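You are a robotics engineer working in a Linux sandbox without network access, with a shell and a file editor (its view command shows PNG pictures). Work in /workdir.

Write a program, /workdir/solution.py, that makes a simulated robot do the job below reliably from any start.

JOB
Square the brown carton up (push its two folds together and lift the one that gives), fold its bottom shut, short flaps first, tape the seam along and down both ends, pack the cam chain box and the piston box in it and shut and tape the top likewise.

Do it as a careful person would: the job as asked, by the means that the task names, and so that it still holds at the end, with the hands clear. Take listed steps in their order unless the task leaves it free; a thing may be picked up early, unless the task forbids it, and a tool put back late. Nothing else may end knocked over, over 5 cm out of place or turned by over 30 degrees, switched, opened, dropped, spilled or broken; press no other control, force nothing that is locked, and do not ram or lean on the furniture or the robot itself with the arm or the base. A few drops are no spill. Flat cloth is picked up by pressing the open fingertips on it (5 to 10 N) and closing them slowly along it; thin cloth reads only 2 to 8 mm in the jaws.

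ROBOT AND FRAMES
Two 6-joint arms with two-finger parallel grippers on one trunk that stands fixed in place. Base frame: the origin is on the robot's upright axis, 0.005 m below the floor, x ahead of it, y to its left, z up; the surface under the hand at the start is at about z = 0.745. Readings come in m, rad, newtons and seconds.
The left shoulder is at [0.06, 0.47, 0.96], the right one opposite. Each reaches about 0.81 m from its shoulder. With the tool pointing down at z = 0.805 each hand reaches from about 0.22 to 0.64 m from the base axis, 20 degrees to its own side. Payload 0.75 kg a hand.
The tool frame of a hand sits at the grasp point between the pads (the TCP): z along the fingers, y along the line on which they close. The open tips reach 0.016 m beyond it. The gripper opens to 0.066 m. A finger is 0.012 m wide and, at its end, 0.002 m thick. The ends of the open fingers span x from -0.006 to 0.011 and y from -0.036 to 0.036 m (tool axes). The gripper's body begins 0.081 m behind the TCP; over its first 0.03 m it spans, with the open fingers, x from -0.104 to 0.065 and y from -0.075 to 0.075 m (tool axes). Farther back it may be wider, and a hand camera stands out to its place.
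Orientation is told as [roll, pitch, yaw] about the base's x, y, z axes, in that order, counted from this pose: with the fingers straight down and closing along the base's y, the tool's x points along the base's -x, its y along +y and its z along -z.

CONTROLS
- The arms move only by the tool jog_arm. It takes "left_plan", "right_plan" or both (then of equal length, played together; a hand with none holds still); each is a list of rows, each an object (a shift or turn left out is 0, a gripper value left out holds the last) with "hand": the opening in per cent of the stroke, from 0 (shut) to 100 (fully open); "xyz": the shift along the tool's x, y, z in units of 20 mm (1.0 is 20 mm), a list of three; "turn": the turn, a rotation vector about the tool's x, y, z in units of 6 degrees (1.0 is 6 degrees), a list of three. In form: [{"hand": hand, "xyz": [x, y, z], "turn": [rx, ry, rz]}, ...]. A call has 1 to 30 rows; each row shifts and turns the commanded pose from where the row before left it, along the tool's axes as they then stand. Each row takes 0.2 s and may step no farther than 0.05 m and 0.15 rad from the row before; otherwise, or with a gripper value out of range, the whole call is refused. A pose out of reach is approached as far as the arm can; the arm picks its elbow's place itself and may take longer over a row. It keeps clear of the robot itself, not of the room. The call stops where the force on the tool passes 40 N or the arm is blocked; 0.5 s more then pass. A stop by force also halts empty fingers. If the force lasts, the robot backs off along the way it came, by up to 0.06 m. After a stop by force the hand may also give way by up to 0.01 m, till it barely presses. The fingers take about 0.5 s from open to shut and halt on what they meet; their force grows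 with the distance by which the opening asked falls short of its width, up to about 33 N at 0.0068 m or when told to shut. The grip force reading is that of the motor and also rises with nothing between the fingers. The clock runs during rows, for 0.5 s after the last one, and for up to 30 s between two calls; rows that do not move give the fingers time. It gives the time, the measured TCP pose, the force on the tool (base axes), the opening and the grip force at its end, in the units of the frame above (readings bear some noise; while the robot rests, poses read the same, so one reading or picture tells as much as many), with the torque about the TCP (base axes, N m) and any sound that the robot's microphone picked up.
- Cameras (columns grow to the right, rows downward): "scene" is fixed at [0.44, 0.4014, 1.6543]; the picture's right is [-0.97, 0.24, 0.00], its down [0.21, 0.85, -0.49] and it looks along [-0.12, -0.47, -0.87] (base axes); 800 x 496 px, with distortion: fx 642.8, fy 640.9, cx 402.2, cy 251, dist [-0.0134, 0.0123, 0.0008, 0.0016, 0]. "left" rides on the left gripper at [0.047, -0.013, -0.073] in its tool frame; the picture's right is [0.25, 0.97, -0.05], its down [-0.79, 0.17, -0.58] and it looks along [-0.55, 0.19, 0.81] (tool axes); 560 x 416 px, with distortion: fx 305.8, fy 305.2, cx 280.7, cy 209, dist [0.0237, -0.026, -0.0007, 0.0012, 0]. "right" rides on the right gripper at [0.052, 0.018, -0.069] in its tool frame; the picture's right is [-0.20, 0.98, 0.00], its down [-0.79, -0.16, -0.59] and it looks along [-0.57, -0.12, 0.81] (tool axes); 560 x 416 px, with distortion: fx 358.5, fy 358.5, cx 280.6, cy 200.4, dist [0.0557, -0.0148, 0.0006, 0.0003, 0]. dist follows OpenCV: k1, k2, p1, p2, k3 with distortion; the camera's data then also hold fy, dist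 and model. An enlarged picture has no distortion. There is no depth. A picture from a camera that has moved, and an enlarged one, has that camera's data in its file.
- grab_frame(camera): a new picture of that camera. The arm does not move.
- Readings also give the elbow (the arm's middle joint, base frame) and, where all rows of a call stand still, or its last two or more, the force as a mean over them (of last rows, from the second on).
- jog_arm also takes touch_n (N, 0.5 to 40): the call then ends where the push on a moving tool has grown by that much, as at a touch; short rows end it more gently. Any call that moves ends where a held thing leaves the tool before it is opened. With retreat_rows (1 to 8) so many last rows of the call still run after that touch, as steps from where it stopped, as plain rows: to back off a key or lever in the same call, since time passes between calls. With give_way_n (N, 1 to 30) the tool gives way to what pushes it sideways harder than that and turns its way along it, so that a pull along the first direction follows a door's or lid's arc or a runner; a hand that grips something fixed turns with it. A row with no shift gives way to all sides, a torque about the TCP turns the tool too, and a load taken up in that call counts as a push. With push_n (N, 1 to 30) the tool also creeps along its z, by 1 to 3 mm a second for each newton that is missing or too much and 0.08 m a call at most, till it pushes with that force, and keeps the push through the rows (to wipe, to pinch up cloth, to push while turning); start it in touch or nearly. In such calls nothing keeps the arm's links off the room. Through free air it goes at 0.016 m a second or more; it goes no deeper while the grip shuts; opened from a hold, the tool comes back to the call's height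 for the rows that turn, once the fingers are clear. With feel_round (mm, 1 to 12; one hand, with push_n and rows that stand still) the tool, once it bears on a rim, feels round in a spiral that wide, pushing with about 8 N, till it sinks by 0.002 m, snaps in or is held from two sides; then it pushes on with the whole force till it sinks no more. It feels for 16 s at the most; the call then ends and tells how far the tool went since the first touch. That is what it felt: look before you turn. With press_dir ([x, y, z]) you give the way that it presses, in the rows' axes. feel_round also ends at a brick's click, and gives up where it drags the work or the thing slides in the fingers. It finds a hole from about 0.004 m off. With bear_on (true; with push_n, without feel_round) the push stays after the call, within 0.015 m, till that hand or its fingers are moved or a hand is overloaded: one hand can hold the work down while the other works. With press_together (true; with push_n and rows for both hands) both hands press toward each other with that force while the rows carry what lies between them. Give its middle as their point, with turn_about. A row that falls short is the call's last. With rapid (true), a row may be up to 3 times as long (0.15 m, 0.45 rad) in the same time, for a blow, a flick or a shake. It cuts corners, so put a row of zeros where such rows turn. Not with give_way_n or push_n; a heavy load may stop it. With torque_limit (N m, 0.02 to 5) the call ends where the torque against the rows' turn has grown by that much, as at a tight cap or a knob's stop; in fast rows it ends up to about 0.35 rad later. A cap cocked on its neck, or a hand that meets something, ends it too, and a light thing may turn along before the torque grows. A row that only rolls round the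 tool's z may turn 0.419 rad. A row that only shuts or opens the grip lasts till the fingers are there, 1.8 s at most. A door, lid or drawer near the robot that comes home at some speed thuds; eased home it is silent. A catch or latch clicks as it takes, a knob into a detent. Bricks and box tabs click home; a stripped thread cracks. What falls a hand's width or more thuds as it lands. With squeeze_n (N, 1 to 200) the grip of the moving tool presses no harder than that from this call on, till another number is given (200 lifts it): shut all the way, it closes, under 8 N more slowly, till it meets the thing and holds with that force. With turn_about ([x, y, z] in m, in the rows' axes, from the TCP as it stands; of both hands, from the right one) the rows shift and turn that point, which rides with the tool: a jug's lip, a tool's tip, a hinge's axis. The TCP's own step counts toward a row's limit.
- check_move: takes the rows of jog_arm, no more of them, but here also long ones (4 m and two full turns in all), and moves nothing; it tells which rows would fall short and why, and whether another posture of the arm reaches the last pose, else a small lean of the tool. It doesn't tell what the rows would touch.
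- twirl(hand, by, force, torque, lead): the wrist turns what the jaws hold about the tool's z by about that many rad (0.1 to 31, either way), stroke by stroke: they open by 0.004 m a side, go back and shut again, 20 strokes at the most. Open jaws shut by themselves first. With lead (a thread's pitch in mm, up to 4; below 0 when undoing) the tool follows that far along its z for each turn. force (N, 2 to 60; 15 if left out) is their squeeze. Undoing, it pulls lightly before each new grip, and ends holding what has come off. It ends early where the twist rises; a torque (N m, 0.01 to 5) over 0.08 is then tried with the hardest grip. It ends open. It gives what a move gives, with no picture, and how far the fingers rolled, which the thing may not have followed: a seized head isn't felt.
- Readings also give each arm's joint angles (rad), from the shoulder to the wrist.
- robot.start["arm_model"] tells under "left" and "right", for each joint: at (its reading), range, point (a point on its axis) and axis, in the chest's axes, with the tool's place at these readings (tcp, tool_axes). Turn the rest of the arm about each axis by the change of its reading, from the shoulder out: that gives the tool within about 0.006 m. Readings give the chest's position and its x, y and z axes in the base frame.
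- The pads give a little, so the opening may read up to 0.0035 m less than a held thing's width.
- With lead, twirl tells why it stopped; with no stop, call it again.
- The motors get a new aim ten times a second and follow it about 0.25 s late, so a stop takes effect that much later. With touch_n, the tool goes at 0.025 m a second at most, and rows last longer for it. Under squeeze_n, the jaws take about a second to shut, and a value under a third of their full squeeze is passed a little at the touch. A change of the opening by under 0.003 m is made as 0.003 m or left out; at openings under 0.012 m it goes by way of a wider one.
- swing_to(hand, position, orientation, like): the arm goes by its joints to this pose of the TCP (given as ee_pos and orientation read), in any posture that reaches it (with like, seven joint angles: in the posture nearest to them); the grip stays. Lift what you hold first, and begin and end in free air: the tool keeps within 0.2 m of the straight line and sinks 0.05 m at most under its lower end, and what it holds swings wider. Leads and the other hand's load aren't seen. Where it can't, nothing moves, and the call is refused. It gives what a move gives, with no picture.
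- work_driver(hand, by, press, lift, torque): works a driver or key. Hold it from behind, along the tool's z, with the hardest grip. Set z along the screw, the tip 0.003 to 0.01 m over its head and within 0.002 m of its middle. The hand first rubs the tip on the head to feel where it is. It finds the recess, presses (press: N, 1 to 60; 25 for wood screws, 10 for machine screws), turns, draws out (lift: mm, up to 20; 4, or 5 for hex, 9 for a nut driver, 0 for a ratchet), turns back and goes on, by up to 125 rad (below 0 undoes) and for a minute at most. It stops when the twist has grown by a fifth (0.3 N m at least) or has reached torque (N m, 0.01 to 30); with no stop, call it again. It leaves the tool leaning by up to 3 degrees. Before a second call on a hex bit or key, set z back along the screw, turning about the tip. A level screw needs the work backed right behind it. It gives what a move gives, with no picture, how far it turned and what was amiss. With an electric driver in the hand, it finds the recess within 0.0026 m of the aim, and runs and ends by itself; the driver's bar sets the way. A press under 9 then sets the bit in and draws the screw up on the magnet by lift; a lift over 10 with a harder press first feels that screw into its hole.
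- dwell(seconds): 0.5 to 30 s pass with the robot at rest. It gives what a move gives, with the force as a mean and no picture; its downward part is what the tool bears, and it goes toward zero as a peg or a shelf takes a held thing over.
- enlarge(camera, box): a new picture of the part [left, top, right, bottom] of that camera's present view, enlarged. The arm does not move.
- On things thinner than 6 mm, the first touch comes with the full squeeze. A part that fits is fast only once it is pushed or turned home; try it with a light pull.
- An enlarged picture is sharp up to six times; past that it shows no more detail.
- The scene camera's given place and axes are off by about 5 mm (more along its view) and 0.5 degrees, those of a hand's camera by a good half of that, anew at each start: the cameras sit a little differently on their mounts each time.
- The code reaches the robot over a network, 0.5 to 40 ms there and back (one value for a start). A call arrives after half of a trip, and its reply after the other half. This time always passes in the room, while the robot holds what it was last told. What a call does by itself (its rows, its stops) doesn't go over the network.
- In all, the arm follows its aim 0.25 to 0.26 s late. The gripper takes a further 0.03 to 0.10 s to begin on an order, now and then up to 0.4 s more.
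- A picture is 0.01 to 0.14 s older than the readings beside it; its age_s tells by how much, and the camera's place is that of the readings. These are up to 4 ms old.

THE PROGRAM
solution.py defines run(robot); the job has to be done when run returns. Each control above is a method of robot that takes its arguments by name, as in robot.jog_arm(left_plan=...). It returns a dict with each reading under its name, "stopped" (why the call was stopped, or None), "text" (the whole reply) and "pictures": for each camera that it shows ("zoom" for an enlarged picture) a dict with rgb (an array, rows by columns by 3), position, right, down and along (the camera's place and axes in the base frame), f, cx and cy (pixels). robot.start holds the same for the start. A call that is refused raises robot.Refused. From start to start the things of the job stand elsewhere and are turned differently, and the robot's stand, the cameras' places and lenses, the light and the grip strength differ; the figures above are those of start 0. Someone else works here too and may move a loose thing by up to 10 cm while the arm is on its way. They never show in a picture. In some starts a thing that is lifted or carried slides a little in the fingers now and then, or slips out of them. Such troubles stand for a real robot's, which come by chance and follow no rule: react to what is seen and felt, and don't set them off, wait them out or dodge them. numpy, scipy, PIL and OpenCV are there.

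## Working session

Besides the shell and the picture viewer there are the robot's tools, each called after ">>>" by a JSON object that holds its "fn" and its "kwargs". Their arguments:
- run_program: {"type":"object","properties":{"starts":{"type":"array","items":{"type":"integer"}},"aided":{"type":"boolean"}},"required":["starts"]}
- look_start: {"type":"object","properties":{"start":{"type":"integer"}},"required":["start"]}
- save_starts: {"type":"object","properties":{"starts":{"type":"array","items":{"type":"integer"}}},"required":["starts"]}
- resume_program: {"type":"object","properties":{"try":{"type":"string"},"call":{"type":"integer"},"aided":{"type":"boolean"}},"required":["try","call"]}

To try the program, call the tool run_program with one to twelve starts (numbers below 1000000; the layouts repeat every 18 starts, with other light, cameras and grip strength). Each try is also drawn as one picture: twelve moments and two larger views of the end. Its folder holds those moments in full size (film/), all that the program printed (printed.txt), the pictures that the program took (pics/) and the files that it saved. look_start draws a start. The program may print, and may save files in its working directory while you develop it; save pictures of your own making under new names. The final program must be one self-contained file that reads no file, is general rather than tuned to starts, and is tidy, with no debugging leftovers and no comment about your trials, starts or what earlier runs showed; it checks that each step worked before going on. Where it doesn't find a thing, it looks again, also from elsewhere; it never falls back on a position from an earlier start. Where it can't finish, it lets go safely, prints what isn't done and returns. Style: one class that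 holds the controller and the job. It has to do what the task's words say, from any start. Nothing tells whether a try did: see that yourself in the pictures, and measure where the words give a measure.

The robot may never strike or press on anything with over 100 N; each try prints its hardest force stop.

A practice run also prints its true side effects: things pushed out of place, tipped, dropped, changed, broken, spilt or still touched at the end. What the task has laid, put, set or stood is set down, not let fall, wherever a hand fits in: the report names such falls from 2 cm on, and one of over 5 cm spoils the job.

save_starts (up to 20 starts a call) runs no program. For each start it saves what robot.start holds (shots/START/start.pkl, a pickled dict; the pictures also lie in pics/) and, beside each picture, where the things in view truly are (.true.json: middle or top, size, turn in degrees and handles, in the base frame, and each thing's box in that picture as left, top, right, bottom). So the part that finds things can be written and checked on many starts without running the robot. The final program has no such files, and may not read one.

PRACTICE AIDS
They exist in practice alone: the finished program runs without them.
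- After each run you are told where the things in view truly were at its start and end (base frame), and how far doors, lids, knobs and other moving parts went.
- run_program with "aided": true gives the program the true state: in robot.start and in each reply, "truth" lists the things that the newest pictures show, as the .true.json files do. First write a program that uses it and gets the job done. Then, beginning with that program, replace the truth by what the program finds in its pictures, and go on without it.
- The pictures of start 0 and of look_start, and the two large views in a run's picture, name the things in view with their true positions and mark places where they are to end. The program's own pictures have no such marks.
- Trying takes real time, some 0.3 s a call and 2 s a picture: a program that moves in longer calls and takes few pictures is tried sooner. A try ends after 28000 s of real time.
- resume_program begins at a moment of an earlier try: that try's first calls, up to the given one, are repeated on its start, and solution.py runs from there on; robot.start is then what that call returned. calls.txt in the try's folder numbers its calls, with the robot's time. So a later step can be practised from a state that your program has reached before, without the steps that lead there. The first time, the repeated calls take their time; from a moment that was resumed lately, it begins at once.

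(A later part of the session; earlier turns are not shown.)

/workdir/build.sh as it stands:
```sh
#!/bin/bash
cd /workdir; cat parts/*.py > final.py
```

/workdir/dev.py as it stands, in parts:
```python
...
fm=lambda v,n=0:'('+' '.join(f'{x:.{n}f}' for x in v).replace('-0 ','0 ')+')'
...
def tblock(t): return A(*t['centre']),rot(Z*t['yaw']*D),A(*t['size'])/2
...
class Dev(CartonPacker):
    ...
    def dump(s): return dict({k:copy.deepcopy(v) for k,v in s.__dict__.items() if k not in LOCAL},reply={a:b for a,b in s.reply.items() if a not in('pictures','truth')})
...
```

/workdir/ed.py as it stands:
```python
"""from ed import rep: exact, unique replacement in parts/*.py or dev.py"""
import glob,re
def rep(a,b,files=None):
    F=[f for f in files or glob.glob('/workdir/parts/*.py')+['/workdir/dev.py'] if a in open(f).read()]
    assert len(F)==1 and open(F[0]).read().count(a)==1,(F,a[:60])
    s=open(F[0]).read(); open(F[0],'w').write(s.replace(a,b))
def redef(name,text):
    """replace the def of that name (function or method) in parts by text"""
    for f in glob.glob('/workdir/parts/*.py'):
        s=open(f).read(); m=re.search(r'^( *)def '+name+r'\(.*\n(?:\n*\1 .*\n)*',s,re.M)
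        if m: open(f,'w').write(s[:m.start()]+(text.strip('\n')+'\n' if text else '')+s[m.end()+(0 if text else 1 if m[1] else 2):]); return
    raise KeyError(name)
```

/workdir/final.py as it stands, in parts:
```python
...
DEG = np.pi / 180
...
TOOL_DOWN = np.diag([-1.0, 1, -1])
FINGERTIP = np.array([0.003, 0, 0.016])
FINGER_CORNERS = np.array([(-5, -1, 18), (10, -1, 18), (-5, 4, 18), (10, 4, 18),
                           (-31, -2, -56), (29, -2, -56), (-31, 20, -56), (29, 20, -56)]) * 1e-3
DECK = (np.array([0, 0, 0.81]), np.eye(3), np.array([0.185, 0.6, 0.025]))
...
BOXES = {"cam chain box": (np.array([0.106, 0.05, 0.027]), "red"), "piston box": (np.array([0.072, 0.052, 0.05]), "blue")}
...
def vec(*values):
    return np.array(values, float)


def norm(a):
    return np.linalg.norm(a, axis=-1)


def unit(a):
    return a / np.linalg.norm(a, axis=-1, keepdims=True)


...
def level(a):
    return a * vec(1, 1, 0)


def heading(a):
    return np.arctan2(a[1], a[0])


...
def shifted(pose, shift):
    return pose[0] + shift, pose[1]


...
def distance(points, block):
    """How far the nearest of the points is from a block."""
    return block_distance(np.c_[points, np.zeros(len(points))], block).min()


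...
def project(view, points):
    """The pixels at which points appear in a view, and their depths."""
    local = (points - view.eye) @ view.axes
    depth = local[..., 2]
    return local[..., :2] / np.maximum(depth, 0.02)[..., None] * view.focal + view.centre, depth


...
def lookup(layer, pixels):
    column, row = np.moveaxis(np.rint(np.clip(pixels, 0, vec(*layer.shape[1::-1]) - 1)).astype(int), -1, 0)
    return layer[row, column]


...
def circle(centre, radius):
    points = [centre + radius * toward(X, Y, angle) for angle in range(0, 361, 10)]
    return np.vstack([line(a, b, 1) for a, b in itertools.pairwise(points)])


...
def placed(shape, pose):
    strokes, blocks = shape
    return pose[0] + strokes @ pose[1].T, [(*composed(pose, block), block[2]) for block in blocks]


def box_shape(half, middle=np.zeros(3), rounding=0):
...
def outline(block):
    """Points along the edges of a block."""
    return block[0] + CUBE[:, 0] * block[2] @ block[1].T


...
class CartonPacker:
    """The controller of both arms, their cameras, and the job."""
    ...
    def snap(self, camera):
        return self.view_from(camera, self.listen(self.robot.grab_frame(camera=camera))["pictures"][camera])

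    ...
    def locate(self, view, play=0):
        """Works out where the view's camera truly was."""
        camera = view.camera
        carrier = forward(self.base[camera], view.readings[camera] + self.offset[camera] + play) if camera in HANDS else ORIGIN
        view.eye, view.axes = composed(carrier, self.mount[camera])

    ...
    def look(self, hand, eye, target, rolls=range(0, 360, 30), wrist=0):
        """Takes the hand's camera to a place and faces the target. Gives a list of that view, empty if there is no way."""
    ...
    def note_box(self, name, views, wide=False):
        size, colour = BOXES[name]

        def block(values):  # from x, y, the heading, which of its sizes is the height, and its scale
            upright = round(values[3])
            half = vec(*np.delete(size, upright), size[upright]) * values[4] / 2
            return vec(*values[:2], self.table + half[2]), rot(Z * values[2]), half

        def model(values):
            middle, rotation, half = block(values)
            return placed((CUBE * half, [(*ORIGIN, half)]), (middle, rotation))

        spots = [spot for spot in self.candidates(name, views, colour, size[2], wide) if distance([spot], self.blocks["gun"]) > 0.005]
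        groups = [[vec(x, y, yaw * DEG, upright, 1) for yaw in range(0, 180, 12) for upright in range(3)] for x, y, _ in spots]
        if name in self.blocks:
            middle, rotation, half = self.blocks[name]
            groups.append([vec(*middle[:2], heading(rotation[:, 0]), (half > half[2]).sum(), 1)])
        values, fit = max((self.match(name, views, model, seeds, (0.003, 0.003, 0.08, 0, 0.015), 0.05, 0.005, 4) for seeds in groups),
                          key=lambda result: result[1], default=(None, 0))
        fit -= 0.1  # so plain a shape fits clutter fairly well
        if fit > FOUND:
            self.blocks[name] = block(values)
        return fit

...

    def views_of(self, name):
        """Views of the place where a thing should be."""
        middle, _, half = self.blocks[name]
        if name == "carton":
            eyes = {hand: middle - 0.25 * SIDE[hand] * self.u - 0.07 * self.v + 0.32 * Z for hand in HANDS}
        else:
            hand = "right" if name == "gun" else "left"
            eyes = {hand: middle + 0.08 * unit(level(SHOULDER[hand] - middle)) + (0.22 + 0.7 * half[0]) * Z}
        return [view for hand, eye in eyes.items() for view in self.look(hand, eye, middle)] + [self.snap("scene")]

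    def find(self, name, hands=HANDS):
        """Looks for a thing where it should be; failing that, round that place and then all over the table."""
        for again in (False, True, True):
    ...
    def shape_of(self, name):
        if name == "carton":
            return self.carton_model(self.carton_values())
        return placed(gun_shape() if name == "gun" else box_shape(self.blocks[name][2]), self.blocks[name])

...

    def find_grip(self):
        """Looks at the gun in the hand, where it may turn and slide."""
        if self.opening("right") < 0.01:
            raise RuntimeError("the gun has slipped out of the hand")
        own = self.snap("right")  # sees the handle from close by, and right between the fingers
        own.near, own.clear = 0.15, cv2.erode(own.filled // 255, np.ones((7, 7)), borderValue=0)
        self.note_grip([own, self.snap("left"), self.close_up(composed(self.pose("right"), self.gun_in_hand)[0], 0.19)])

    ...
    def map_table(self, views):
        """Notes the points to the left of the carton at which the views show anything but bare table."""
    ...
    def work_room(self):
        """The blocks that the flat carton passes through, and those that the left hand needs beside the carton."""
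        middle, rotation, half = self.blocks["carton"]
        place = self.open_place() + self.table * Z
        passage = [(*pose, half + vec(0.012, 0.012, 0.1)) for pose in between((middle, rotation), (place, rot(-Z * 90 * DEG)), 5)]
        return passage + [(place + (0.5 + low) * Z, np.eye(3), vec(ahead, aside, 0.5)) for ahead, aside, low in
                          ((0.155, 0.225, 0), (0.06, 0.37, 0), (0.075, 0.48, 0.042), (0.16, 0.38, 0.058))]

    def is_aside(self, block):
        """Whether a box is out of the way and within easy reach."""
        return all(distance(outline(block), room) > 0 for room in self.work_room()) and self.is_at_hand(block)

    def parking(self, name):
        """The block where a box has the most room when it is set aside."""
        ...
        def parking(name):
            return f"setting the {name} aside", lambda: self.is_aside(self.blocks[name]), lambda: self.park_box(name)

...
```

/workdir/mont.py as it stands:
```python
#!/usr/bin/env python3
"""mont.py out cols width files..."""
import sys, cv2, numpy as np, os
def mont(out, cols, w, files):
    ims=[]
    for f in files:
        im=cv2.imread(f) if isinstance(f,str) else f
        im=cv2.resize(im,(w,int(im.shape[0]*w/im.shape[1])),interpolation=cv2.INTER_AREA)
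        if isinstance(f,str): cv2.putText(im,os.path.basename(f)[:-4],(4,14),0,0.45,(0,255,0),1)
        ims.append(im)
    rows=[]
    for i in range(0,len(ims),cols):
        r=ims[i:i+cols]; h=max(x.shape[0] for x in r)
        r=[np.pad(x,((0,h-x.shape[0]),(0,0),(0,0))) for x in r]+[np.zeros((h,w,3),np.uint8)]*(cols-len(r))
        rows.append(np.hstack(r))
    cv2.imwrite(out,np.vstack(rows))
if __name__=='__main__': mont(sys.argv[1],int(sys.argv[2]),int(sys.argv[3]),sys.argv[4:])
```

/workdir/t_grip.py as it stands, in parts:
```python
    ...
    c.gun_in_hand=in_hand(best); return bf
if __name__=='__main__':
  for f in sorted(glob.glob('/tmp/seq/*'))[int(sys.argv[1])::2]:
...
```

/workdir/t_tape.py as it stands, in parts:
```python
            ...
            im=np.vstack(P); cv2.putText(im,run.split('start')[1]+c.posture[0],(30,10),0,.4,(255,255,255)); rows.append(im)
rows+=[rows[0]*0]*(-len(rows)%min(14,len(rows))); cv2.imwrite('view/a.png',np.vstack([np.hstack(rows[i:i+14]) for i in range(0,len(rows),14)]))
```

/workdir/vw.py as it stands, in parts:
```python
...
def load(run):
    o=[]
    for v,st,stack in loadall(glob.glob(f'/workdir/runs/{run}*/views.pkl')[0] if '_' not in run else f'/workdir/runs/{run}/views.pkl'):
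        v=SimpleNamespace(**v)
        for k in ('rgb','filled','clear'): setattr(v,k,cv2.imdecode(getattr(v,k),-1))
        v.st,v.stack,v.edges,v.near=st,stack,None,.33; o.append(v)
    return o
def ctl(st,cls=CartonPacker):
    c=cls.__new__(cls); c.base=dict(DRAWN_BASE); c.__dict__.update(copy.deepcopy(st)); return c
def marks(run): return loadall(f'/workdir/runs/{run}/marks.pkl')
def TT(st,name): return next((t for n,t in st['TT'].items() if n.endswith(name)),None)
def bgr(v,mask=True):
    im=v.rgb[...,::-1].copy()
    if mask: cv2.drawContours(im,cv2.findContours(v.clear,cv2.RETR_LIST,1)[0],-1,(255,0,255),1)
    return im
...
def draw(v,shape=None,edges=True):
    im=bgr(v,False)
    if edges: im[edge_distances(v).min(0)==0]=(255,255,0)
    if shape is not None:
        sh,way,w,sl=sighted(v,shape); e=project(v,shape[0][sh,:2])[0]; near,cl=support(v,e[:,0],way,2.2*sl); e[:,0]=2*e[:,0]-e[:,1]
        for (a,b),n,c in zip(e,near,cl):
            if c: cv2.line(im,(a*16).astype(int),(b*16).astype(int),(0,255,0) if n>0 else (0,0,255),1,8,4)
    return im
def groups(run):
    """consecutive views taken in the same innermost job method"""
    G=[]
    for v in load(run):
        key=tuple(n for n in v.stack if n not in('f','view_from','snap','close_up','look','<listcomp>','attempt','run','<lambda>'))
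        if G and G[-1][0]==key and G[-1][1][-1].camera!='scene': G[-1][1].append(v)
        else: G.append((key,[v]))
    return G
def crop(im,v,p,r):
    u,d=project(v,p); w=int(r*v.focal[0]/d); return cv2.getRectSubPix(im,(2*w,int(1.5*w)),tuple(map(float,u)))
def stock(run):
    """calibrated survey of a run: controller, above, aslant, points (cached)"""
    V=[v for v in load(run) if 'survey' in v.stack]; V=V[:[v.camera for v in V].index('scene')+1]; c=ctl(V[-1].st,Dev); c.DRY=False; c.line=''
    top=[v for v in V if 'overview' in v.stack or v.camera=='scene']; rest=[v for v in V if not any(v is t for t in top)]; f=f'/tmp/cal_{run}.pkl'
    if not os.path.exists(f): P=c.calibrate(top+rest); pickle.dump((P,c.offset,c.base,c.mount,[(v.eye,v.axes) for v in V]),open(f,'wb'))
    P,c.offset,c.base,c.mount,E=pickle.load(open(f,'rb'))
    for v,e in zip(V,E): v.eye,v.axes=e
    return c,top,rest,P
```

```bash
cd /workdir && cat > t_map.py <<'E'
"""t_map.py RUN..: ortho picture of the table with the map (red = taken) and parking places"""
from vw import *
def top(run):
    f=f'/tmp/top_{run}.pkl'
    if not os.path.exists(f):
        V=[]; g=open(f'/workdir/runs/{run}/views.pkl','rb')
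        while True:
            v,st,stack=pickle.load(g)
            if 'survey' not in stack: break
            v=SimpleNamespace(**v)
            if 'overview' in stack or v.camera=='scene':
                for k in ('rgb','filled','clear'): setattr(v,k,cv2.imdecode(getattr(v,k),-1))
                V.append(v)
        st=pickle.load(open(f'/workdir/runs/{run}/marks.pkl','rb')); c=ctl(st)
        for v in V: c.locate(v)
        bench=np.array(list(itertools.product(np.linspace(0.35,0.8,10),np.linspace(-0.5,0.3,17),[0.8])))
        V=[v for v in V if v.camera!='scene']+[max([v for v in V if v.camera=='scene'],key=lambda view: lookup(view.clear,project(view,bench)[0]).sum())]
        pickle.dump((V,st),open(f,'wb'))
    return pickle.load(open(f,'rb'))
if __name__=='__main__':
  ims=[]
  for a in sys.argv[1:]:
    V,st=top(a); c=ctl(st,Dev); c.DRY=False; c.map_table(V); K=500
    gx,gy=np.meshgrid(.78-np.arange(320)/K,.78-np.arange(420)/K,indexing='ij'); P=np.stack([gx,gy,0*gx+c.table],-1); acc=n=0
    for v in V:
        p=project(v,P)[0]; w=(lookup(v.clear,p)>0)[...,None]*(1. if v.camera=='left' else .2); acc=acc+w*lookup(v.rgb,p); n=n+w
    im=np.ascontiguousarray((acc/np.maximum(n,1e-3)).astype('u1')[...,::-1]); px=lambda P:np.c_[(.78-P[:,1])*K,(.78-P[:,0])*K].astype(int)
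    def rect(b,col): cv2.polylines(im,[cv2.convexHull(px(placed(box_shape(b[2]),b)[0][:,0]))],True,col)
    for p in px(c.taken): cv2.circle(im,p,1,(0,0,255),-1)
    for b in c.work_room(): rect(b,(0,200,255))
    t=time.time(); o=''
    for n in list(BOXES)[::-1]:
        if not c.is_aside(c.blocks[n]):
            try: c.blocks[n]=b=c.parking(n); rect(b,(255,0,0)); o+=n[0]+fm(b[0][:2]*1e3)
            except RuntimeError as e: o+=' NO ROOM'
    print(a,o); cv2.putText(im,f'{a[9:]} {o}',(5,312),0,.5,(255,255,255)); ims.append(im)
  mont('view/a.png',4,360,ims)
E
python3 t_map.py 086_start{43,42,40,39,45,53,55,52}
```

```text
086_start43 p(520 255) NO ROOM
086_start42 p(520 210)c(340 345)
086_start40 p(520 195)c(445 330)
086_start39 c(385 375)
086_start45 p(580 225)c(355 390)
086_start53 p(565 195)c(490 300)
086_start55 p(520 195)c(520 285)
086_start52 p(520 240)c(475 375)
```

View /workdir/view/a.png

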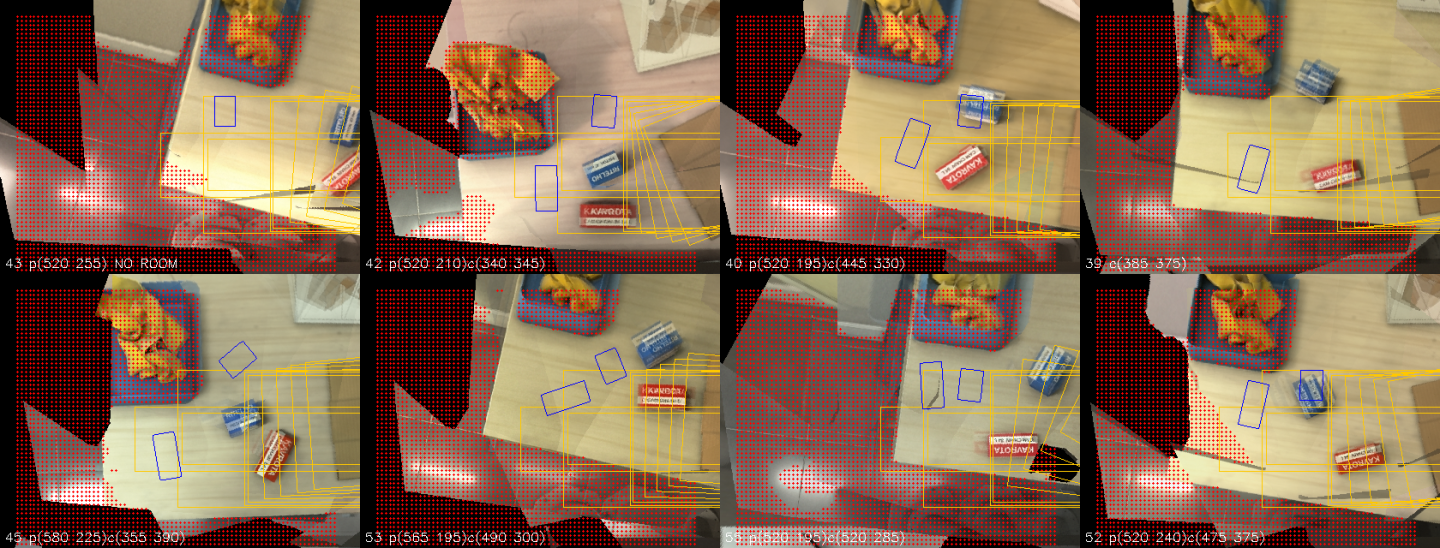

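```bash
cd /workdir && python3 - <<'E'
from ed import *
redef('parking','''
    def parkings(self, name, *others):
        """The best blocks for a box that is set aside, clear of these other things; the roomiest first."""
        here, _, half = self.blocks[name]
        near = [outline(self.blocks[other]) for other in ("carton", "leaflet", *others) if other in self.blocks]
        points, options = level(np.vstack([self.taken, *near])) + self.table * Z, []
        for x, y, turn in itertools.product(np.arange(0.34, 0.63, 0.015), np.arange(0.09, 0.6, 0.015), (-50, -25, 0, 25, 50)):
            middle = vec(x, y, here[2])
            pose = middle, rot(Z * (heading(middle - SHOULDER["left"]) + turn * DEG))
            room = distance(points, (*pose, half + FINGER_ROOM))
            if room > 0.008:
                options.append((min(room, 0.035) - 0.02 * norm(middle - here), pose))
        blocks = ((*pose, half) for _, pose in sorted(options, key=lambda option: -option[0])
                  if all(self.is_aside((*shifted(pose, 0.008 * error), half)) for error in (X, -X, Y, -Y)))
        return list(itertools.islice(blocks, 80))

    def parking(self, name):
        """The best block for a box that is set aside, if possible one that leaves another for the other box."""
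        other = next(box for box in BOXES if box != name)
        mine = self.parkings(name, other)
        if not mine:
            raise RuntimeError(f"there is no room for the {name}")
        theirs = self.parkings(other) if other in self.blocks and not self.is_aside(self.blocks[other]) else []
        ranks = sorted(itertools.product(range(len(mine)), range(len(theirs))), key=norm)
        return next((mine[i] for i, j in ranks if distance(outline(mine[i]), (*theirs[j][:2], theirs[j][2] + FINGER_ROOM)) > 0.015), mine[0])
''')
rep('''FINGERTIP = np.array([0.003, 0, 0.016])
''','''FINGERTIP = np.array([0.003, 0, 0.016])
FINGER_ROOM = np.array([0, 0.02, 0.1])  # what the open fingers need round a box
''')
E
time python3 t_map.py 086_start{43,42,40,39,45,53,55,52,47,48,50,8} 084_start{28,31,23,33,20} 077_start{7,0}; python3 - <<'E'
from vw import *
G=groups('086_start42')
g=[x for x in G if 'pick_box' in x[0]][2:4]
ims=[]
for k,V in g:
    print(k[-3:],[v.camera for v in V])
    c=ctl(g[1][1][0].st); t=TT(g[1][1][0].st,'chain box'); print(t['centre'],t['size'],t['yaw'],c.blocks['cam chain box'][2],c.gauge)
    for v in V:
        ims.append(crop(draw(v,c.shape_of('cam chain box')),v,c.blocks['cam chain box'][0],.12))
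mont('view/a.png',4,360,ims)
E
```

```text
086_start43 p(520 195)c(535 300)
086_start42 p(520 210)c(340 345)
086_start40 p(535 195)c(445 330)
086_start39 c(385 375)
086_start45 p(580 225)c(355 390)
086_start53 p(565 195)c(490 300)
086_start55 p(535 195)c(520 285)
086_start52 p(520 240)c(475 375)
086_start47 p(520 285)
086_start48 c(370 360)
086_start50 p(520 225)c(355 465)
086_start8 p(580 240)c(355 405)
084_start28 c(460 300)
084_start31 p(520 255)c(340 405)
084_start23 p(520 195)c(340 330)
084_start33 p(580 210)c(490 330)
084_start20 p(490 210)c(340 330)
077_start7 p(520 195)c(520 285)
077_start0 p(535 135)c(445 270)
('find', 'views_of', 'stack') ['left', 'scene']
[0.279, 0.212, 0.757] [0.109, 0.052, 0.028] -91.0 [0.0524 0.0134 0.0247] [0.0016 0.001  0.0001]
('pick_box', 'confirm', 'stack') ['left', 'scene']
[0.279, 0.212, 0.757] [0.109, 0.052, 0.028] -91.0 [0.0524 0.0134 0.0247] [0.0016 0.001  0.0001]
real	1m2.165s
user	1m2.157s
sys	0m0.150s
```

View /workdir/view/a.png

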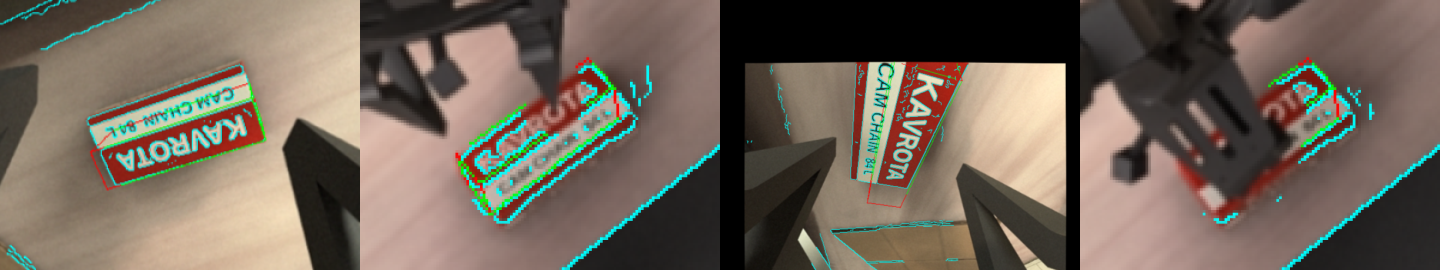

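```bash
cd /workdir && cat t_box.py t_find.py; sed -n 100,200p parts/05_pictures.py
```

```text
"""t_box.py RUN_startN..: finds the boxes in the survey views (wide) offline"""
from vw import *
ims=[]
for run in sys.argv[1:]:
    f=f'/tmp/box_{run}.pkl'
    if not os.path.exists(f):
        c,top,rest,P=stock(run); c.table=.74; c.place_carton(vec(.42,-.22,0),-Y,'lying'); r=c.spot_carton(top,True)[0]; c.place_carton(r,rot(Z*r[2])@X); c.level_table(top+rest); c.note('carton',top); c.note('gun',top,True)
        c.gauge=c.middle-c.true_pose('carton')[0]
        for v in top: v.edges=None
        pickle.dump((c.dump(),top),open(f,'wb'))
    st,top=pickle.load(open(f,'rb')); c=ctl(st,Dev); c.DRY=False; c.line=''
    for n in BOXES:
        t0=time.time(); T=tblock(c.T(n)); S=colour_spots(top,BOXES[n][1],c.table+BOXES[n][0][2]); ok=c.note(n,top,True)
        c.line+=f' {time.time()-t0:.0f}s spots'+fm(norm(level(S-T[0]-c.gauge))*1e2)
        v=top[1]; ims.append(crop(draw(v,c.shape_of(n) if ok else None,False),v,T[0],.09))
    print(run,c.line)
mont('view/a.png',5,280,ims)
"""replays every find/confirm of the runs offline"""
from vw import *
rng=np.random.default_rng(0)
def subject(k,g):
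    if 'take_gun' in k: return 'gun'
    if 'pick_box' in k:
        v=g[0]; B=v.st['blocks']; return min((n for n in BOXES if n in B),key=lambda n:norm(np.cross(unit(B[n][0]-v.eye),v.axes[:,2] if 'find' in k else -Z)))
    return 'carton'
for run in sys.argv[1:]:
    o=[[],[]]
    for i,(k,g) in enumerate(groups(run)):
        if g[-1].camera!='scene' or len(g)<2: continue
        n=subject(k,g); c=ctl(g[-1].st,Dev); c.line=''; t=time.time()
        if 'confirm' in k:
            f=agreement(g,c.among_others(n,c.shape_of(n))); m=c.has_moved(n,g); hit=0
            for d in (.02,.04,.06,.1):
                c=ctl(g[-1].st); s=d*toward(X,Y,rng.uniform(0,360))
                if n=='carton': c.place_carton(c.middle+s,c.u)
                else: c.blocks[n]=(c.blocks[n][0]+s,*c.blocks[n][1:])
                hit+=c.has_moved(n,g)
            o[0].append(f'{i}{n[:3]}{f*100:.0f}'+'!'*int(m)+f'/{hit}'*int(hit<4))
        elif 'find' in k:
            if 'shut_and_tape' in k and n=='carton' or 'bottom up'==c.posture in c.taped: c.folds[0]=90
            c.note(n,g); o[1].append(re.sub(r'\)\(.*',')',c.line.strip()))
    print(run,*o[0],'\n  ',*o[1])
    gap, clear = edge_gap(view, pixels, way)
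    return np.maximum(1 - gap / reach, 0), clear


def exposure(views, shape):
    """How many pixels of a shape's outline the views have in sight."""
    total = 0
    for view in views:
        shown, _, weight, _ = sighted(view, shape)
        total += weight @ lookup(view.clear, project(view, shape[0][shown, 0])[0])
    return total


def agreement(views, shape):
    """The share of a shape's outline that lies on edges in the views; it is lower where little of it shows."""
    met = seen = 0
    for view in views:
        shown, way, weight, slack = sighted(view, shape)
        near, clear = support(view, project(view, shape[0][shown, 0])[0], way, 2.2 * slack)
        met, seen = met + weight @ (clear * (near > 0)), seen + weight @ clear
    return met / (seen + 40)


def linearised(views, model, values, spread):
    """For each view: the pixels of the strokes that show, how they move with each value, and what sighted tells of them."""
    shape = model(values)
    middles = np.array([shape[0][:, 0]] + [(model(values + step) if step.any() else shape)[0][:, 0] for step in np.diag(0.1 * spread)])
    for view in views:
        shown, way, weight, slack = sighted(view, shape)
        pixels = project(view, middles[:, shown])[0]
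        yield view, pixels[0], (pixels[1:] - pixels[0]) / 0.1, way, weight * lookup(view.clear, pixels[0]), slack


def refine(views, model, values, spread):
    """The values near these with which the shape model(values) lies best on the views' edges.

    A random search finds the right edges, and least squares then settle on them.
    """
    random, spread, change = np.random.default_rng(0), vec(*spread), np.zeros(len(values))
    for scale, reach in ((1, 10), (0.5, 6), (0.25, 3.5)):
        parts = list(linearised(views, model, values + change * spread, spread))
        mean, variance = np.zeros(len(values)), np.eye(len(values)) * scale ** 2
        for _ in range(4):
            tries = random.multivariate_normal(mean, variance, 120)
            score = sum(support(view, pixels + np.tensordot(tries, slope, 1), way, reach * slack)[0] @ weight
                        for view, pixels, slope, way, weight, slack in parts) - ((change + tries) ** 2).sum(1)
            best = tries[np.argsort(-score)[:15]]
            mean, variance = best.mean(0), 0.85 * (best - mean).T @ (best - mean) / len(best) + 0.15 * variance
        change += mean
    for reach in (2, 1.5, 1.2, 1.2):
        normal, pull = np.eye(len(values)), -change
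        for view, pixels, slope, way, weight, slack in linearised(views, model, values + change * spread, spread):
            across = np.c_[-np.sin(way), np.cos(way)]
            behind, gap, ahead = edge_gap(view, pixels + np.multiply.outer((-1.5, 0, 1.5), across), way)[0]
            trust = weight / 30 / slack ** 2 / (1 + (gap / reach / slack) ** 2) ** 2
            effect = (slope * across).sum(2)
            normal, pull = normal + effect * trust @ effect.T, pull + effect @ (trust * gap * np.sign(behind - ahead))
        change += np.linalg.solve(normal, pull)
    return values + change * spread


def sweep(views, model, seeds, reach, step, count):
    """The most promising values: each seed is shifted over a grid of its first two values, x and y."""
    shifts = np.arange(-reach, reach + 1e-6, step)
    grid = np.array(list(itertools.product(shifts, shifts, [0])))
    found = []
    for seed in seeds:
        shape, score = model(seed), 0
        for view in views:
            shown, way, weight, _ = sighted(view, shape)
            few = slice(None, None, len(way) // 80 + 1)
            pixels, depth = project(view, shape[0][shown, 0][few] + grid[:, None])
            near, clear = support(view, pixels, way[few], 2 + step * view.focal[0] / np.maximum(depth, 0.2))
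            score = score + (clear * (near - 0.2)) @ weight[few] * few.step
        found += [(score[k], vec(*(seed[:2] + grid[k, :2]), *seed[2:])) for k in np.argsort(-score)[:2]]
    return [values for _, values in sorted(found, key=lambda entry: -entry[0])[:count]]


def tinted(view, colour):
    """Which pixels are strongly red or strongly blue."""
    red, green, blue = cv2.split(np.log(cv2.blur(view.rgb, (3, 3)).astype("f4") + 12))
    return (blue - red > 0.35) if colour == "blue" else (red - green > 0.5) & (red - green > green - blue + 0.3)


def colour_spots(views, colour, height):
    """The places at this height where small patches of a colour show, the plainest first."""
    grid = np.stack(np.meshgrid(np.arange(0.12, 0.8, 0.005), np.arange(-0.9, 0.6, 0.005), [height], indexing="ij"), -1)[:, :, 0]
    met = seen = 0
    for view in views:
        pixels = project(view, grid)[0]
        met, seen = met + lookup(view.clear & tinted(view, colour), pixels), seen + lookup(view.clear, pixels)
    share = met / (seen + 0.5)
    contrast = cv2.GaussianBlur(share, (0, 0), 4) - cv2.GaussianBlur(share, (0, 0), 10)
    peaks = (contrast == cv2.dilate(contrast, np.ones((13, 13)))) & (contrast > 0.05)
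    return grid[peaks][np.argsort(-contrast[peaks])]


# ---------------------------------------------------------------------------------- shapes
# A shape is a pair: short strokes along a thing's outline, and the blocks that it is made of. A stroke is three
# points: its middle, its end and the tip of a normal. The longer the normal, the more exactly edge-on the surface
# must be seen for the stroke to show; sharp edges have none.
```

```bash
cd /workdir && python3 - <<'E'
from ed import *
rep('''        groups = [[vec(x, y, yaw * DEG, upright, 1) for yaw in range(0, 180, 12) for upright in range(3)] for x, y, _ in spots]
''','''        groups = [[vec(x, y, yaw * DEG, upright, 1) for yaw in range(0, 180, 12)] for x, y, _ in spots for upright in range(3)]
''')
rep('''(0.003, 0.003, 0.08, 0, 0.015), 0.05, 0.005, 4)''','''(0.003, 0.003, 0.08, 0, 0.015), 0.05, 0.005, 3)''')
E
cat > t_box2.py <<'E'
"""t_box2.py RUN..: replays survey + close finds of the boxes; prints best fits per hypothesis"""
from vw import *
from t_map import top
class T(Dev):
    def match(s,name,*a,**k):
        v,f=CartonPacker.match(s,name,*a,**k); s.R.append((f,v)); return v,f
def one(c,n,V,wide):
    c.DRY=False; c.R=[]; t=tblock(c.T(n)); t0=time.time(); CartonPacker.note_box(c,n,V,wide); size=BOXES[n][0]
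    good=lambda v: norm(v[:2]-t[0][:2]-c.gauge[:2])<.008 and abs(size[round(v[3])]/2-t[2][2])<.004
    g=max([f for f,v in c.R if good(v)],default=0); b=max([f for f,v in c.R if not good(v)],default=0)
    return f"{n[0]}{g*100:.0f}/{b*100:.0f}"+('!' if g<b+.03 else '')
for run in sys.argv[1:]:
    V,st=top(run); o=[]; t0=time.time()
    for v in V: v.edges,v.near=None,.33
    for n in BOXES:
        c=ctl(st,T); del c.blocks[n]; o.append(one(c,n,V,True))
    f=f'/tmp/fb_{run}.pkl'; o.append(f'{time.time()-t0:.0f}s |')
    if not os.path.exists(f): pickle.dump([g for k,g in groups(run) if 'pick_box' in k and 'find' in k and len(g)>1 and g[-1].camera=='scene'],open(f,'wb'))
    for g in pickle.load(open(f,'rb')):
        v=g[0]; B=v.st['blocks']; n=min((n for n in BOXES if n in B),key=lambda n:norm(np.cross(unit(B[n][0]-v.eye),v.axes[:,2])))
        o.append(one(ctl(g[-1].st,T),n,g,False))
    print(run,*o,flush=True)
E
./build.sh; (python3 t_box2.py 086_start{42,43,40,39,45,53,55,52,47} > /tmp/o1.txt 2>&1 &  sleep 2; python3 t_box2.py 086_start{48,50,8} 084_start{28,31,23,33,20,26} > /tmp/o2.txt 2>&1; wait); cat /tmp/o1.txt /tmp/o2.txt
```

```text
086_start42 c84/68 p88/60 4s | p91/68 c68/72! c72/69! c74/63 p94/69
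086_start43 c78/66 p85/55 4s | p91/66 c85/69 p93/58
086_start40 c83/55 p93/46 5s | p93/60 c86/70 c84/66 c84/61 c86/62 p90/73
086_start39 c81/52 p84/57 4s | c89/59 c88/60 p92/61
086_start45 c88/69 p85/44 5s | p91/53 c88/62 c88/63 p92/63
086_start53 c75/76! p89/52 5s | p94/71 c79/68 c79/75 p93/54
086_start55 c84/50 p91/58 4s | p89/67 c77/63 c91/79 p92/65
086_start52 c80/57 p89/56 5s | p0/93! c86/65 c0/89! p0/91!
086_start47 c85/60 p89/60 5s | p93/63 c87/68 p93/73
086_start48 c89/69 p86/54 6s | c87/66 c93/73 p92/63
086_start50 c88/68 p83/49 6s | p87/65 c83/56 c84/64 c92/76 p93/63
086_start8 c84/61 p86/56 6s | p91/51 c88/64 c90/63 p89/55
084_start28 c83/53 p93/45 6s | c91/73 c82/84! p92/66
084_start31 c84/64 p84/87! 5s | p92/61 c89/63 c0/86! c0/85! p0/92!
084_start23 c85/62 p92/50 6s | p90/39 c80/66 c91/58 p92/53
084_start33 c81/59 p79/46 4s | p85/59 c77/64 c83/69 p90/63
084_start20 c88/75 p88/58 4s | p92/56 c77/67 c92/62 p91/60
084_start26 c83/52 p83/48 4s | p92/49 c89/59 c87/55 p91/46
```

```bash
cd /workdir && sed -i "s|    return f\"{n\[0\]}{g\*100:.0f}/{b\*100:.0f}\"+('!' if g<b+.03 else '')|    w=max([(f,v) for f,v in c.R if not good(v)],key=lambda r:r[0])[1]\n    return f\"{n[0]}{g*100:.0f}/{b*100:.0f}\"+('!'+fm([*(w[:2]-t[0][:2]-c.gauge[:2])*1e3,w[3]]) if g<b+.12 else '')|" t_box2.py && python3 t_box2.py 086_start{42,53,52} 084_start{28,31,20}; grep -h "MARK survey" runs/08[46]_*/log.txt | sed 's/cam[0-9]* //g; s/pis[0-9]* //g' | cut -c20-150
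```

```text
086_start42 c84/68 p88/60 5s | p91/68 c68/72!(3 0 1) c72/69!(5 2 1) c74/63!(1 4 1) p94/69
086_start53 c75/76!(2 -3 1) p89/52 5s | p94/71 c79/68!(4 0 1) c79/75!(-23 19 0) p93/54
086_start52 c80/57 p89/56 5s | p0/93!(-8 1 2) c86/65 c0/89!(-10 1 2) p0/91!(-8 2 1)
084_start28 c83/53 p93/45 8s | c91/73 c82/84!(-14 -5 1) p92/66
084_start31 c84/64 p84/87!(-8 -2 1) 6s | p92/61 c89/63 c0/86!(-12 -3 2) c0/85!(-13 -3 2) p0/92!(-9 0 1)
084_start20 c88/75 p88/58 5s | p92/56 c77/67!(-11 0 1) c92/62 p91/60
 w2 b[0 0 0 0] t[0 0 0 0]  car83 car83(-4 -2 -1 -0) gun89(-4 -1 -1 0) cam88(-6 -2 -1 -0) pis89(-7 -1 -1 1) lea88 x375 z739 17s  
 w2 b[0 0 0 0] t[0 0 0 0]  car91 car92(-1 0 1 0) gun89(0 0 2 -0) cam86(0 -1 2 -1) pis35(-2 -2 2 1) lea98 x395 z742 18s  
 w2 b[0 0 0 0] t[0 0 0 0]  car67 car91(-4 -3 -1 -0) gun89(-6 -3 -1 -1) cam85(-1 -3 -1 -0) pis34(-1 -3 0 -1) lea97 x395 z749 15s  
 w2 b[0 - 0 0] t[0 0 0 0]  car88 car90(2 1 0 0) gun87(3 1 1 1) cam87(2 1 0 0) pis37(0 2 2 1) lea98 x340 z737 16s  
 w2 b[0 0 0 0] t[0 0 0 0]  car87 car90(4 7 -1 1) gun88(10 11 0 0) cam85(-2 5 0 1) pis37(-3 6 0 2) lea96 x395 z744 16s  
 w2 b[0 0 0 0] t[0 0 0 0]  car69 car91(-8 0 -4 -0) gun87(-8 -1 -4 0) cam81(-7 -1 -4 -0) pis80(-6 1 -4 0) lea97 x395 z730 15s  
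 w2 b[0 0 0 0] t[0 0 0 0]  car88 car90(2 5 4 1) gun90(5 6 4 0) cam82(-1 3 4 0) pis39(-1 3 5 -0) lea97 x395 z736 13s  
 w2 b[0 0 0 0] t[0 0 0 0]  car95 car95(1 0 -2 0) gun90(2 0 -2 -0) cam83(2 0 -2 0) pis33(2 0 -2 -1) lea99 x385 z740 15s  
 w2 b[0 0 0 0] t[0 0 0 0]  car93 car95(2 1 0 0) gun89(4 3 1 0) cam85(-1 0 0 0) pis27(0 1 0 -0) lea95 x395 z744 14s  
   car79 car90 gun89(6 3 3 1) cam80(0 0 3 1) pis86(0 1 4 0) lea99 x395 z747 14s  
 w2 b[0 0 0 0] t[0 0 0 0]  car93 car93(3 -2 -1 -0) gun91(2 -1 -2 -0) cam88(2 -3 -1 -1) pis40(3 -2 -2 -0) lea98 x395 z740 14s  
 w2 b[0 0 0 0] t[0 0 0 0]  car90 car93(2 8 0 0) gun90(4 9 0 0) cam86(0 6 0 -0) pis34(0 8 0 2) lea99 x395 z735 14s  
 w2 b[0 0 0 0] t[0 0 0 0]  car91 car91(-6 1 -6 0) gun90(-4 0 -5 -0) cam88(-3 0 -5 -0) pis44(-6 1 -5 1) lea99 x395 z740 15s  
 w2 b[0 0 0 0] t[0 0 0 0]  car68 car89(2 0 0 0) gun90(3 1 0 0) cam88(2 0 0 1) pis27(1 0 0 -1) lea99 x395 z747 15s  
 w2 b[0 0 0 0] t[0 0 0 0]  car79 car89(1 6 -1 1) gun85(7 6 -1 1) cam79(-5 4 0 2) pis39(-6 6 -1 2) lea89 x395 z747 14s  
 w2 b[0 0 0 0] t[0 0 0 0]  car68 car90(2 -1 -1 -0) gun87(4 -1 -1 0) cam75(1 -2 0 0) pis31(2 -1 -1 0) lea99 x395 z729 15s  
 w2 b[0 0 0 0] t[0 0 0 0]  car75 car89(3 1 2 0) gun90(4 1 2 0) cam85(2 1 2 -1) pis91(1 2 2 1) lea99 x395 z749 13s  
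 w2 b[0 0 0 0] t[0 0 0 0]  car78 car91(-4 -3 -2 -0) gun90(-6 -3 -2 -1) cam85(-1 -5 -2 0) pis27(-3 -3 -1 -1) lea99 x395 z748 16s  
```

```bash
cd /workdir && python3 - <<'E'
from ed import *
rep('''        values, fit = max((self.match(name, views, model, seeds, (0.003, 0.003, 0.08, 0, 0.015), 0.05, 0.005, 3) for seeds in groups),
                          key=lambda result: result[1], default=(None, 0))
        fit -= 0.1  # so plain a shape fits clutter fairly well
''','''        found = [self.match(name, views, model, seeds, (0.003, 0.003, 0.08, 0, 0.015), 0.05, 0.005, 3) for seeds in groups]
        # So plain a shape fits clutter fairly well, and the higher it stands the less likely it is.
        values, fit = max(((values, fit - 0.1 - 2 * (size[round(values[3])] - size[2])) for values, fit in found),
                          key=lambda result: result[1], default=(None, 0))
''')
redef('views_of','''
    def views_of(self, name):
        """Views of the place where a thing should be."""
        middle, axes, half = self.blocks[name]
        if name == "carton":
            eyes = [(hand, middle - 0.25 * SIDE[hand] * self.u - 0.07 * self.v + 0.32 * Z) for hand in HANDS]
        else:
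            hand = "right" if name == "gun" else "left"
            above = middle + 0.08 * unit(level(SHOULDER[hand] - middle)) + (0.22 + 0.7 * half[0]) * Z
            eyes = [(hand, above + 0.1 * np.sign(axes[:, 1] @ (SHOULDER[hand] - middle)) * axes[:, 1]), (hand, above)]
        return [view for hand, eye in eyes for view in self.look(hand, eye, middle)] + [self.snap("scene")]
''')
E
grep "^FAIL\|MARK tape_seam\|MARK fold_long\|MARK placing" runs/086_start52/log.txt | sed 's/E([^)]*)//g' | cut -c1-620 | head -7
```

```text
MARK placing @286.9@   car79 car90(-31 81 0 -10)  
MARK placing @319.6@   car74 car88(-31 95 0 -7)  
MARK placing @570.3@ w88  car93 car90(-2 -1 1 1)(88 0 93 0 93)  
MARK fold_long_flaps @642.5@ b[91 90 90 90] t[0 0 0 1]  car93 car88 car48 car51 car62 car88(-2 -1 1 1)(88 90 90 90 90)  
MARK tape_seam @758.3@ t[0 0 1 0]  89(169 8 24) 94(136 8 -48)r 86(137 13 -29)r 88(136 -4 -6)r 82(132 -3 24) 87(104 2 12)r 88(-149 4 13)rrrrrrrrrrr 82(-134 5 1) 90(-137 -3 -36)r 87(-137 -1 -49)r 88(-144 0 -32) snap 
MARK placing @843.2@ t[0 0 1 1]  car87 car85(-4 0 1 1)(88 90 90 90 90)  
MARK placing @1011.0@   car95 car92(-2 -1 1 1)(92 3 0 1 -0)  
```

```bash
cd /workdir && grep -A7 -B2 "^FAIL" runs/086_start52/log.txt | sed 's/E([^)]*)//g' | cut -c1-700; grep -h -o "grip_force[^,]*" runs/086_start52/calls.txt | head -2; python3 - <<'E'
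from vw import *
M=marks('086_start52')
for m in M:
    if m['load']['right'][0]: print(m['reply']['time_s'],m['reply']['right_grip_force'])
E
```

```text
MARK fold_long_flaps @1286.5@ t[94 90 90 90]  car93 car93 car48 car47 car67 car93(-2 -2 1 1)(93 90 90 90 90)  
MARK take_gun @1317.0@   gun89(6 0 1 1) gun91  
FAIL ['shut_and_tape:1690', 'tape_seam:1660']  89(172 6 27) 92(137 7 -48) 88(137 6 -48) 92(136 7 -47) 90(137 4 -46) 94(137 5 -51) 90(137 3 -51) 92(136 4 -44) 91(137 4 -47) 93(136 6 -26) 81(138 14 -27)d2s6 84(137 -2 -29)d1s7 81(138 1 -30)d2s6 82(137 -3 -31)d1s6 80(137 0 -31)d1s6 83(137 0 -29)d1s6 80(138 3 -30)d2s7 80(136 5 -2)d1s6    l(5 -2 21)(-4 5 15)N r(2 0 -0)(-14 -1 2)N  
Trouble: the tape does not stick to the far end.
MARK fold_long_flaps @1525.7@   car57 car30 car87 car72 car57(-3 -1 1 1)(92 53 90 53 94) car85 car95 car48 car47 car68 car95(-2 -2 1 1)(93 90 90 90 90) snap 
MARK take_gun @1555.8@   gun90(6 1 1 1) gun91  
MARK tape_seam @1646.0@   89(171 7 25) 91(137 5 -46)r 89(137 5 -28)r 92(137 5 -10)r 81(133 4 25) 89(112 2 11)r 91(-148 2 11)rrrrrrrrrr 87(-137 2 -12)r 87(-136 3 -28)r 86(-136 4 -45)r 85(-142 1 -29) snaprsnap 
MARK put_gun_back @1668.2@    
MARK tape2 @1683.6@   car79 car33 car55 car62 car79(-3 -1 1 1)(92 90 90 90 90) tape(73 76 77 78 76 76 75 76 95 101 90 71 60 56 29 25)  
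The carton is packed and taped.
667.0 32.7
758.3 32.9
1317.0 33.3
1555.8 33.1
1646.0 33.5
```

```bash
cd /workdir && sed -n 3,4p runs/086_start52/calls.txt | cut -c1-200; python3 - <<'E'
from vw import *
V=load('086_start52'); last=None
for v in V:
    t=v.st['reply']['time_s']
    if 1300<t<1530 and v.st['snd']!=last: last=v.st['snd']; print(t,repr(last),v.stack[-7:-3])
S=[v for v in V if v.camera=='scene' and 'find_grip' in v.stack]
T=[v.st['reply']['time_s'] for v in S]; print(np.round(T))
ims=[]
k=[i for i,t in enumerate(T) if t>1317][0]
for i in (k,k+1,k+9,k+17,k+18,k+19,k+20,k+22):
    v=S[i]; c=ctl(v.st); ims.append(crop(bgr(v,False),v,c.middle+.15*c.u+.05*Z,.11))
mont('view/a.png',4,360,ims)
E
```

```text
3 1.5 s swing_to
4 8.1 s jog_arm
1302.5 '' ['shut_and_tape', 'f', 'take_gun', 'confirm']
1446.5 'heard: snap' ['f', 'find', 'views_of', 'look']
1529.0 '' ['take_gun', 'find', 'views_of', 'look']
[ 671.  676.  681.  686.  694.  699.  732.  736.  740.  744.  749. 1320. 1326. 1330. 1334. 1338. 1342. 1346. 1351. 1355. 1360. 1364. 1369. 1373. 1377. 1382. 1386. 1391. 1396. 1559. 1565. 1569. 1574.
 1582. 1587. 1620. 1624. 1628. 1632. 1637.]
```

View /workdir/view/a.png

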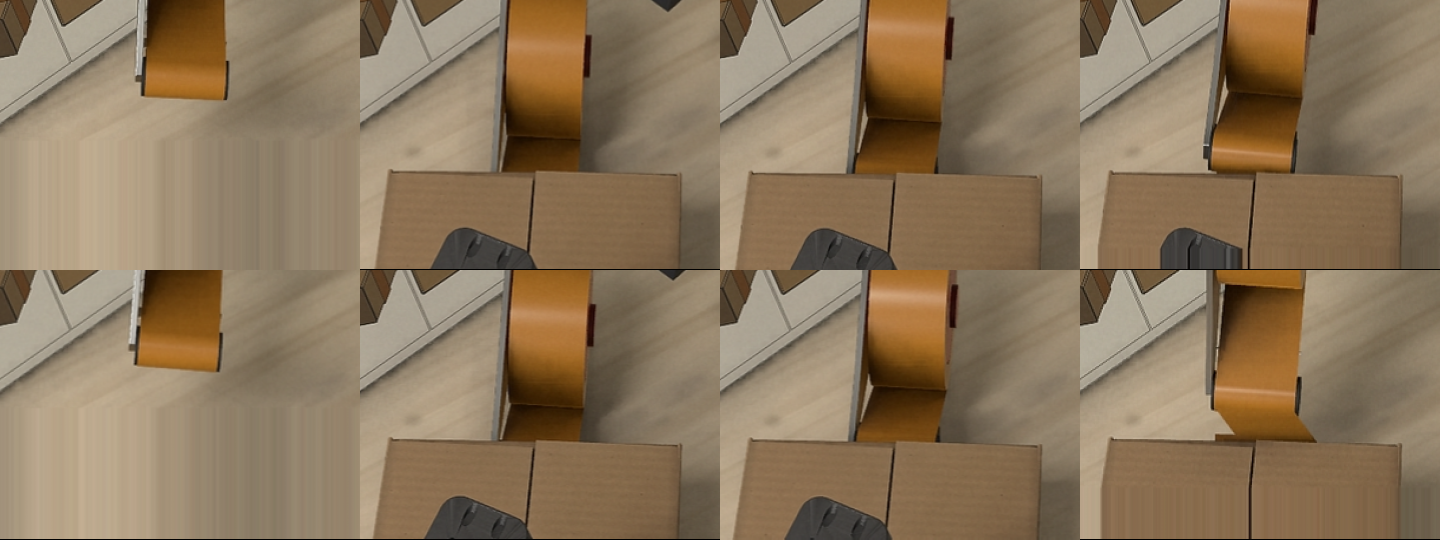

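```bash
cd /workdir && python3 - <<'E'
import glob,re
for f in sorted(glob.glob('runs/08[46]_*/log.txt')):
    o=[]
    for l in open(f):
        if 'MARK tape_seam' in l or 'FAIL' in l and 'tape_seam' in l:
            l=re.sub(r'E\([^)]*\)','',l); D=re.findall(r' \d+\((-?\d+) (-?\d+) (-?\d+)\)(?:d-?\d+s-?\d+)?([a-z]*)',l)
            far=[f'{-int(z)}{s}' for u,v,z,s in D if 130<int(u)<145 and int(z)<5]; near=[f'{-int(z)}{s}' for u,v,z,s in D if -141<int(u)<-130 and int(z)<5]
            o.append(' '.join(far[:7])+' > '+' '.join(near[:9]))
    print(f[14:-8],' || '.join(o))
E
```

```text
20 49r 26 9r > 7r 33 36r 54r || 47 47r 27r 9r > 15 32 34 34r 44r
23 52r 30r 9r > -1r 37 35 29r 50r || 51r 27 31 28 31 11r > 17 33 32rr 46r
26 46r 28r 9r > -2 35r 48r || 46r 27r 9r > -3 31r 48r
28 47 48 29rr 9r > 9 29r 47r || 47 46r 30 9r > 8 24r 47r
31 44r 30r 12 > -4 28 25r 45r || 47r 31r 10r > 5 30 34r 45r
33 45 45r 31r 10r > 1 36rr 51r || 47 29rr 10r > 11r 31r 52r
39 45r 28r 8r > 0r 33r 30r 49r || 43r 27r 10r > 1 34r 57rsnapr
40 47r 32r 13 > -4 39r 52r || 50r 30r 15r > 14 33r 51r
42 44 26rr 11 > 7 26 27 45rr || 48r 27r 7r > 3r 37r 30 30 32r 47r
43 47 25rr 11r > 12r 32 51rr || 48r 25r 8r > 6r 30r 43r
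45 49r 27r 9r > 1r 30 29 51rr 31 || 44r 28r 9r > 9 30r 49r
47 50 27rr 10r > 4r 35 32r 50r || 54r 26r 9r > 16 33 31 31r 50r
48 49r 26r 13r > -3 35r 52r || 49r 29r 12r > 10r 23r 44r
50 48r 30r 12 > 11r 28r 49r || 49r 28r 12r > 10r 28r 47r
52 48r 29r 6r > -1 36r 49r || 48 48 47 46 51 51 44 >  || 46r 28r 10r > 12r 28r 45r
53 47 51 48 51r 34r 13 > 4r 29r 50r || 46 26rr 9r > 15r 21r 45r
55 46 46r 30 9r > -4 38r 27 32 32 32r 41r 46 51 || 46r 29r 10r > 0 36 32 32r 43r
8 46r 27r 8r > 0r 31r 47r 30 || 43r 26r 6r > 7r 27r 46r
```

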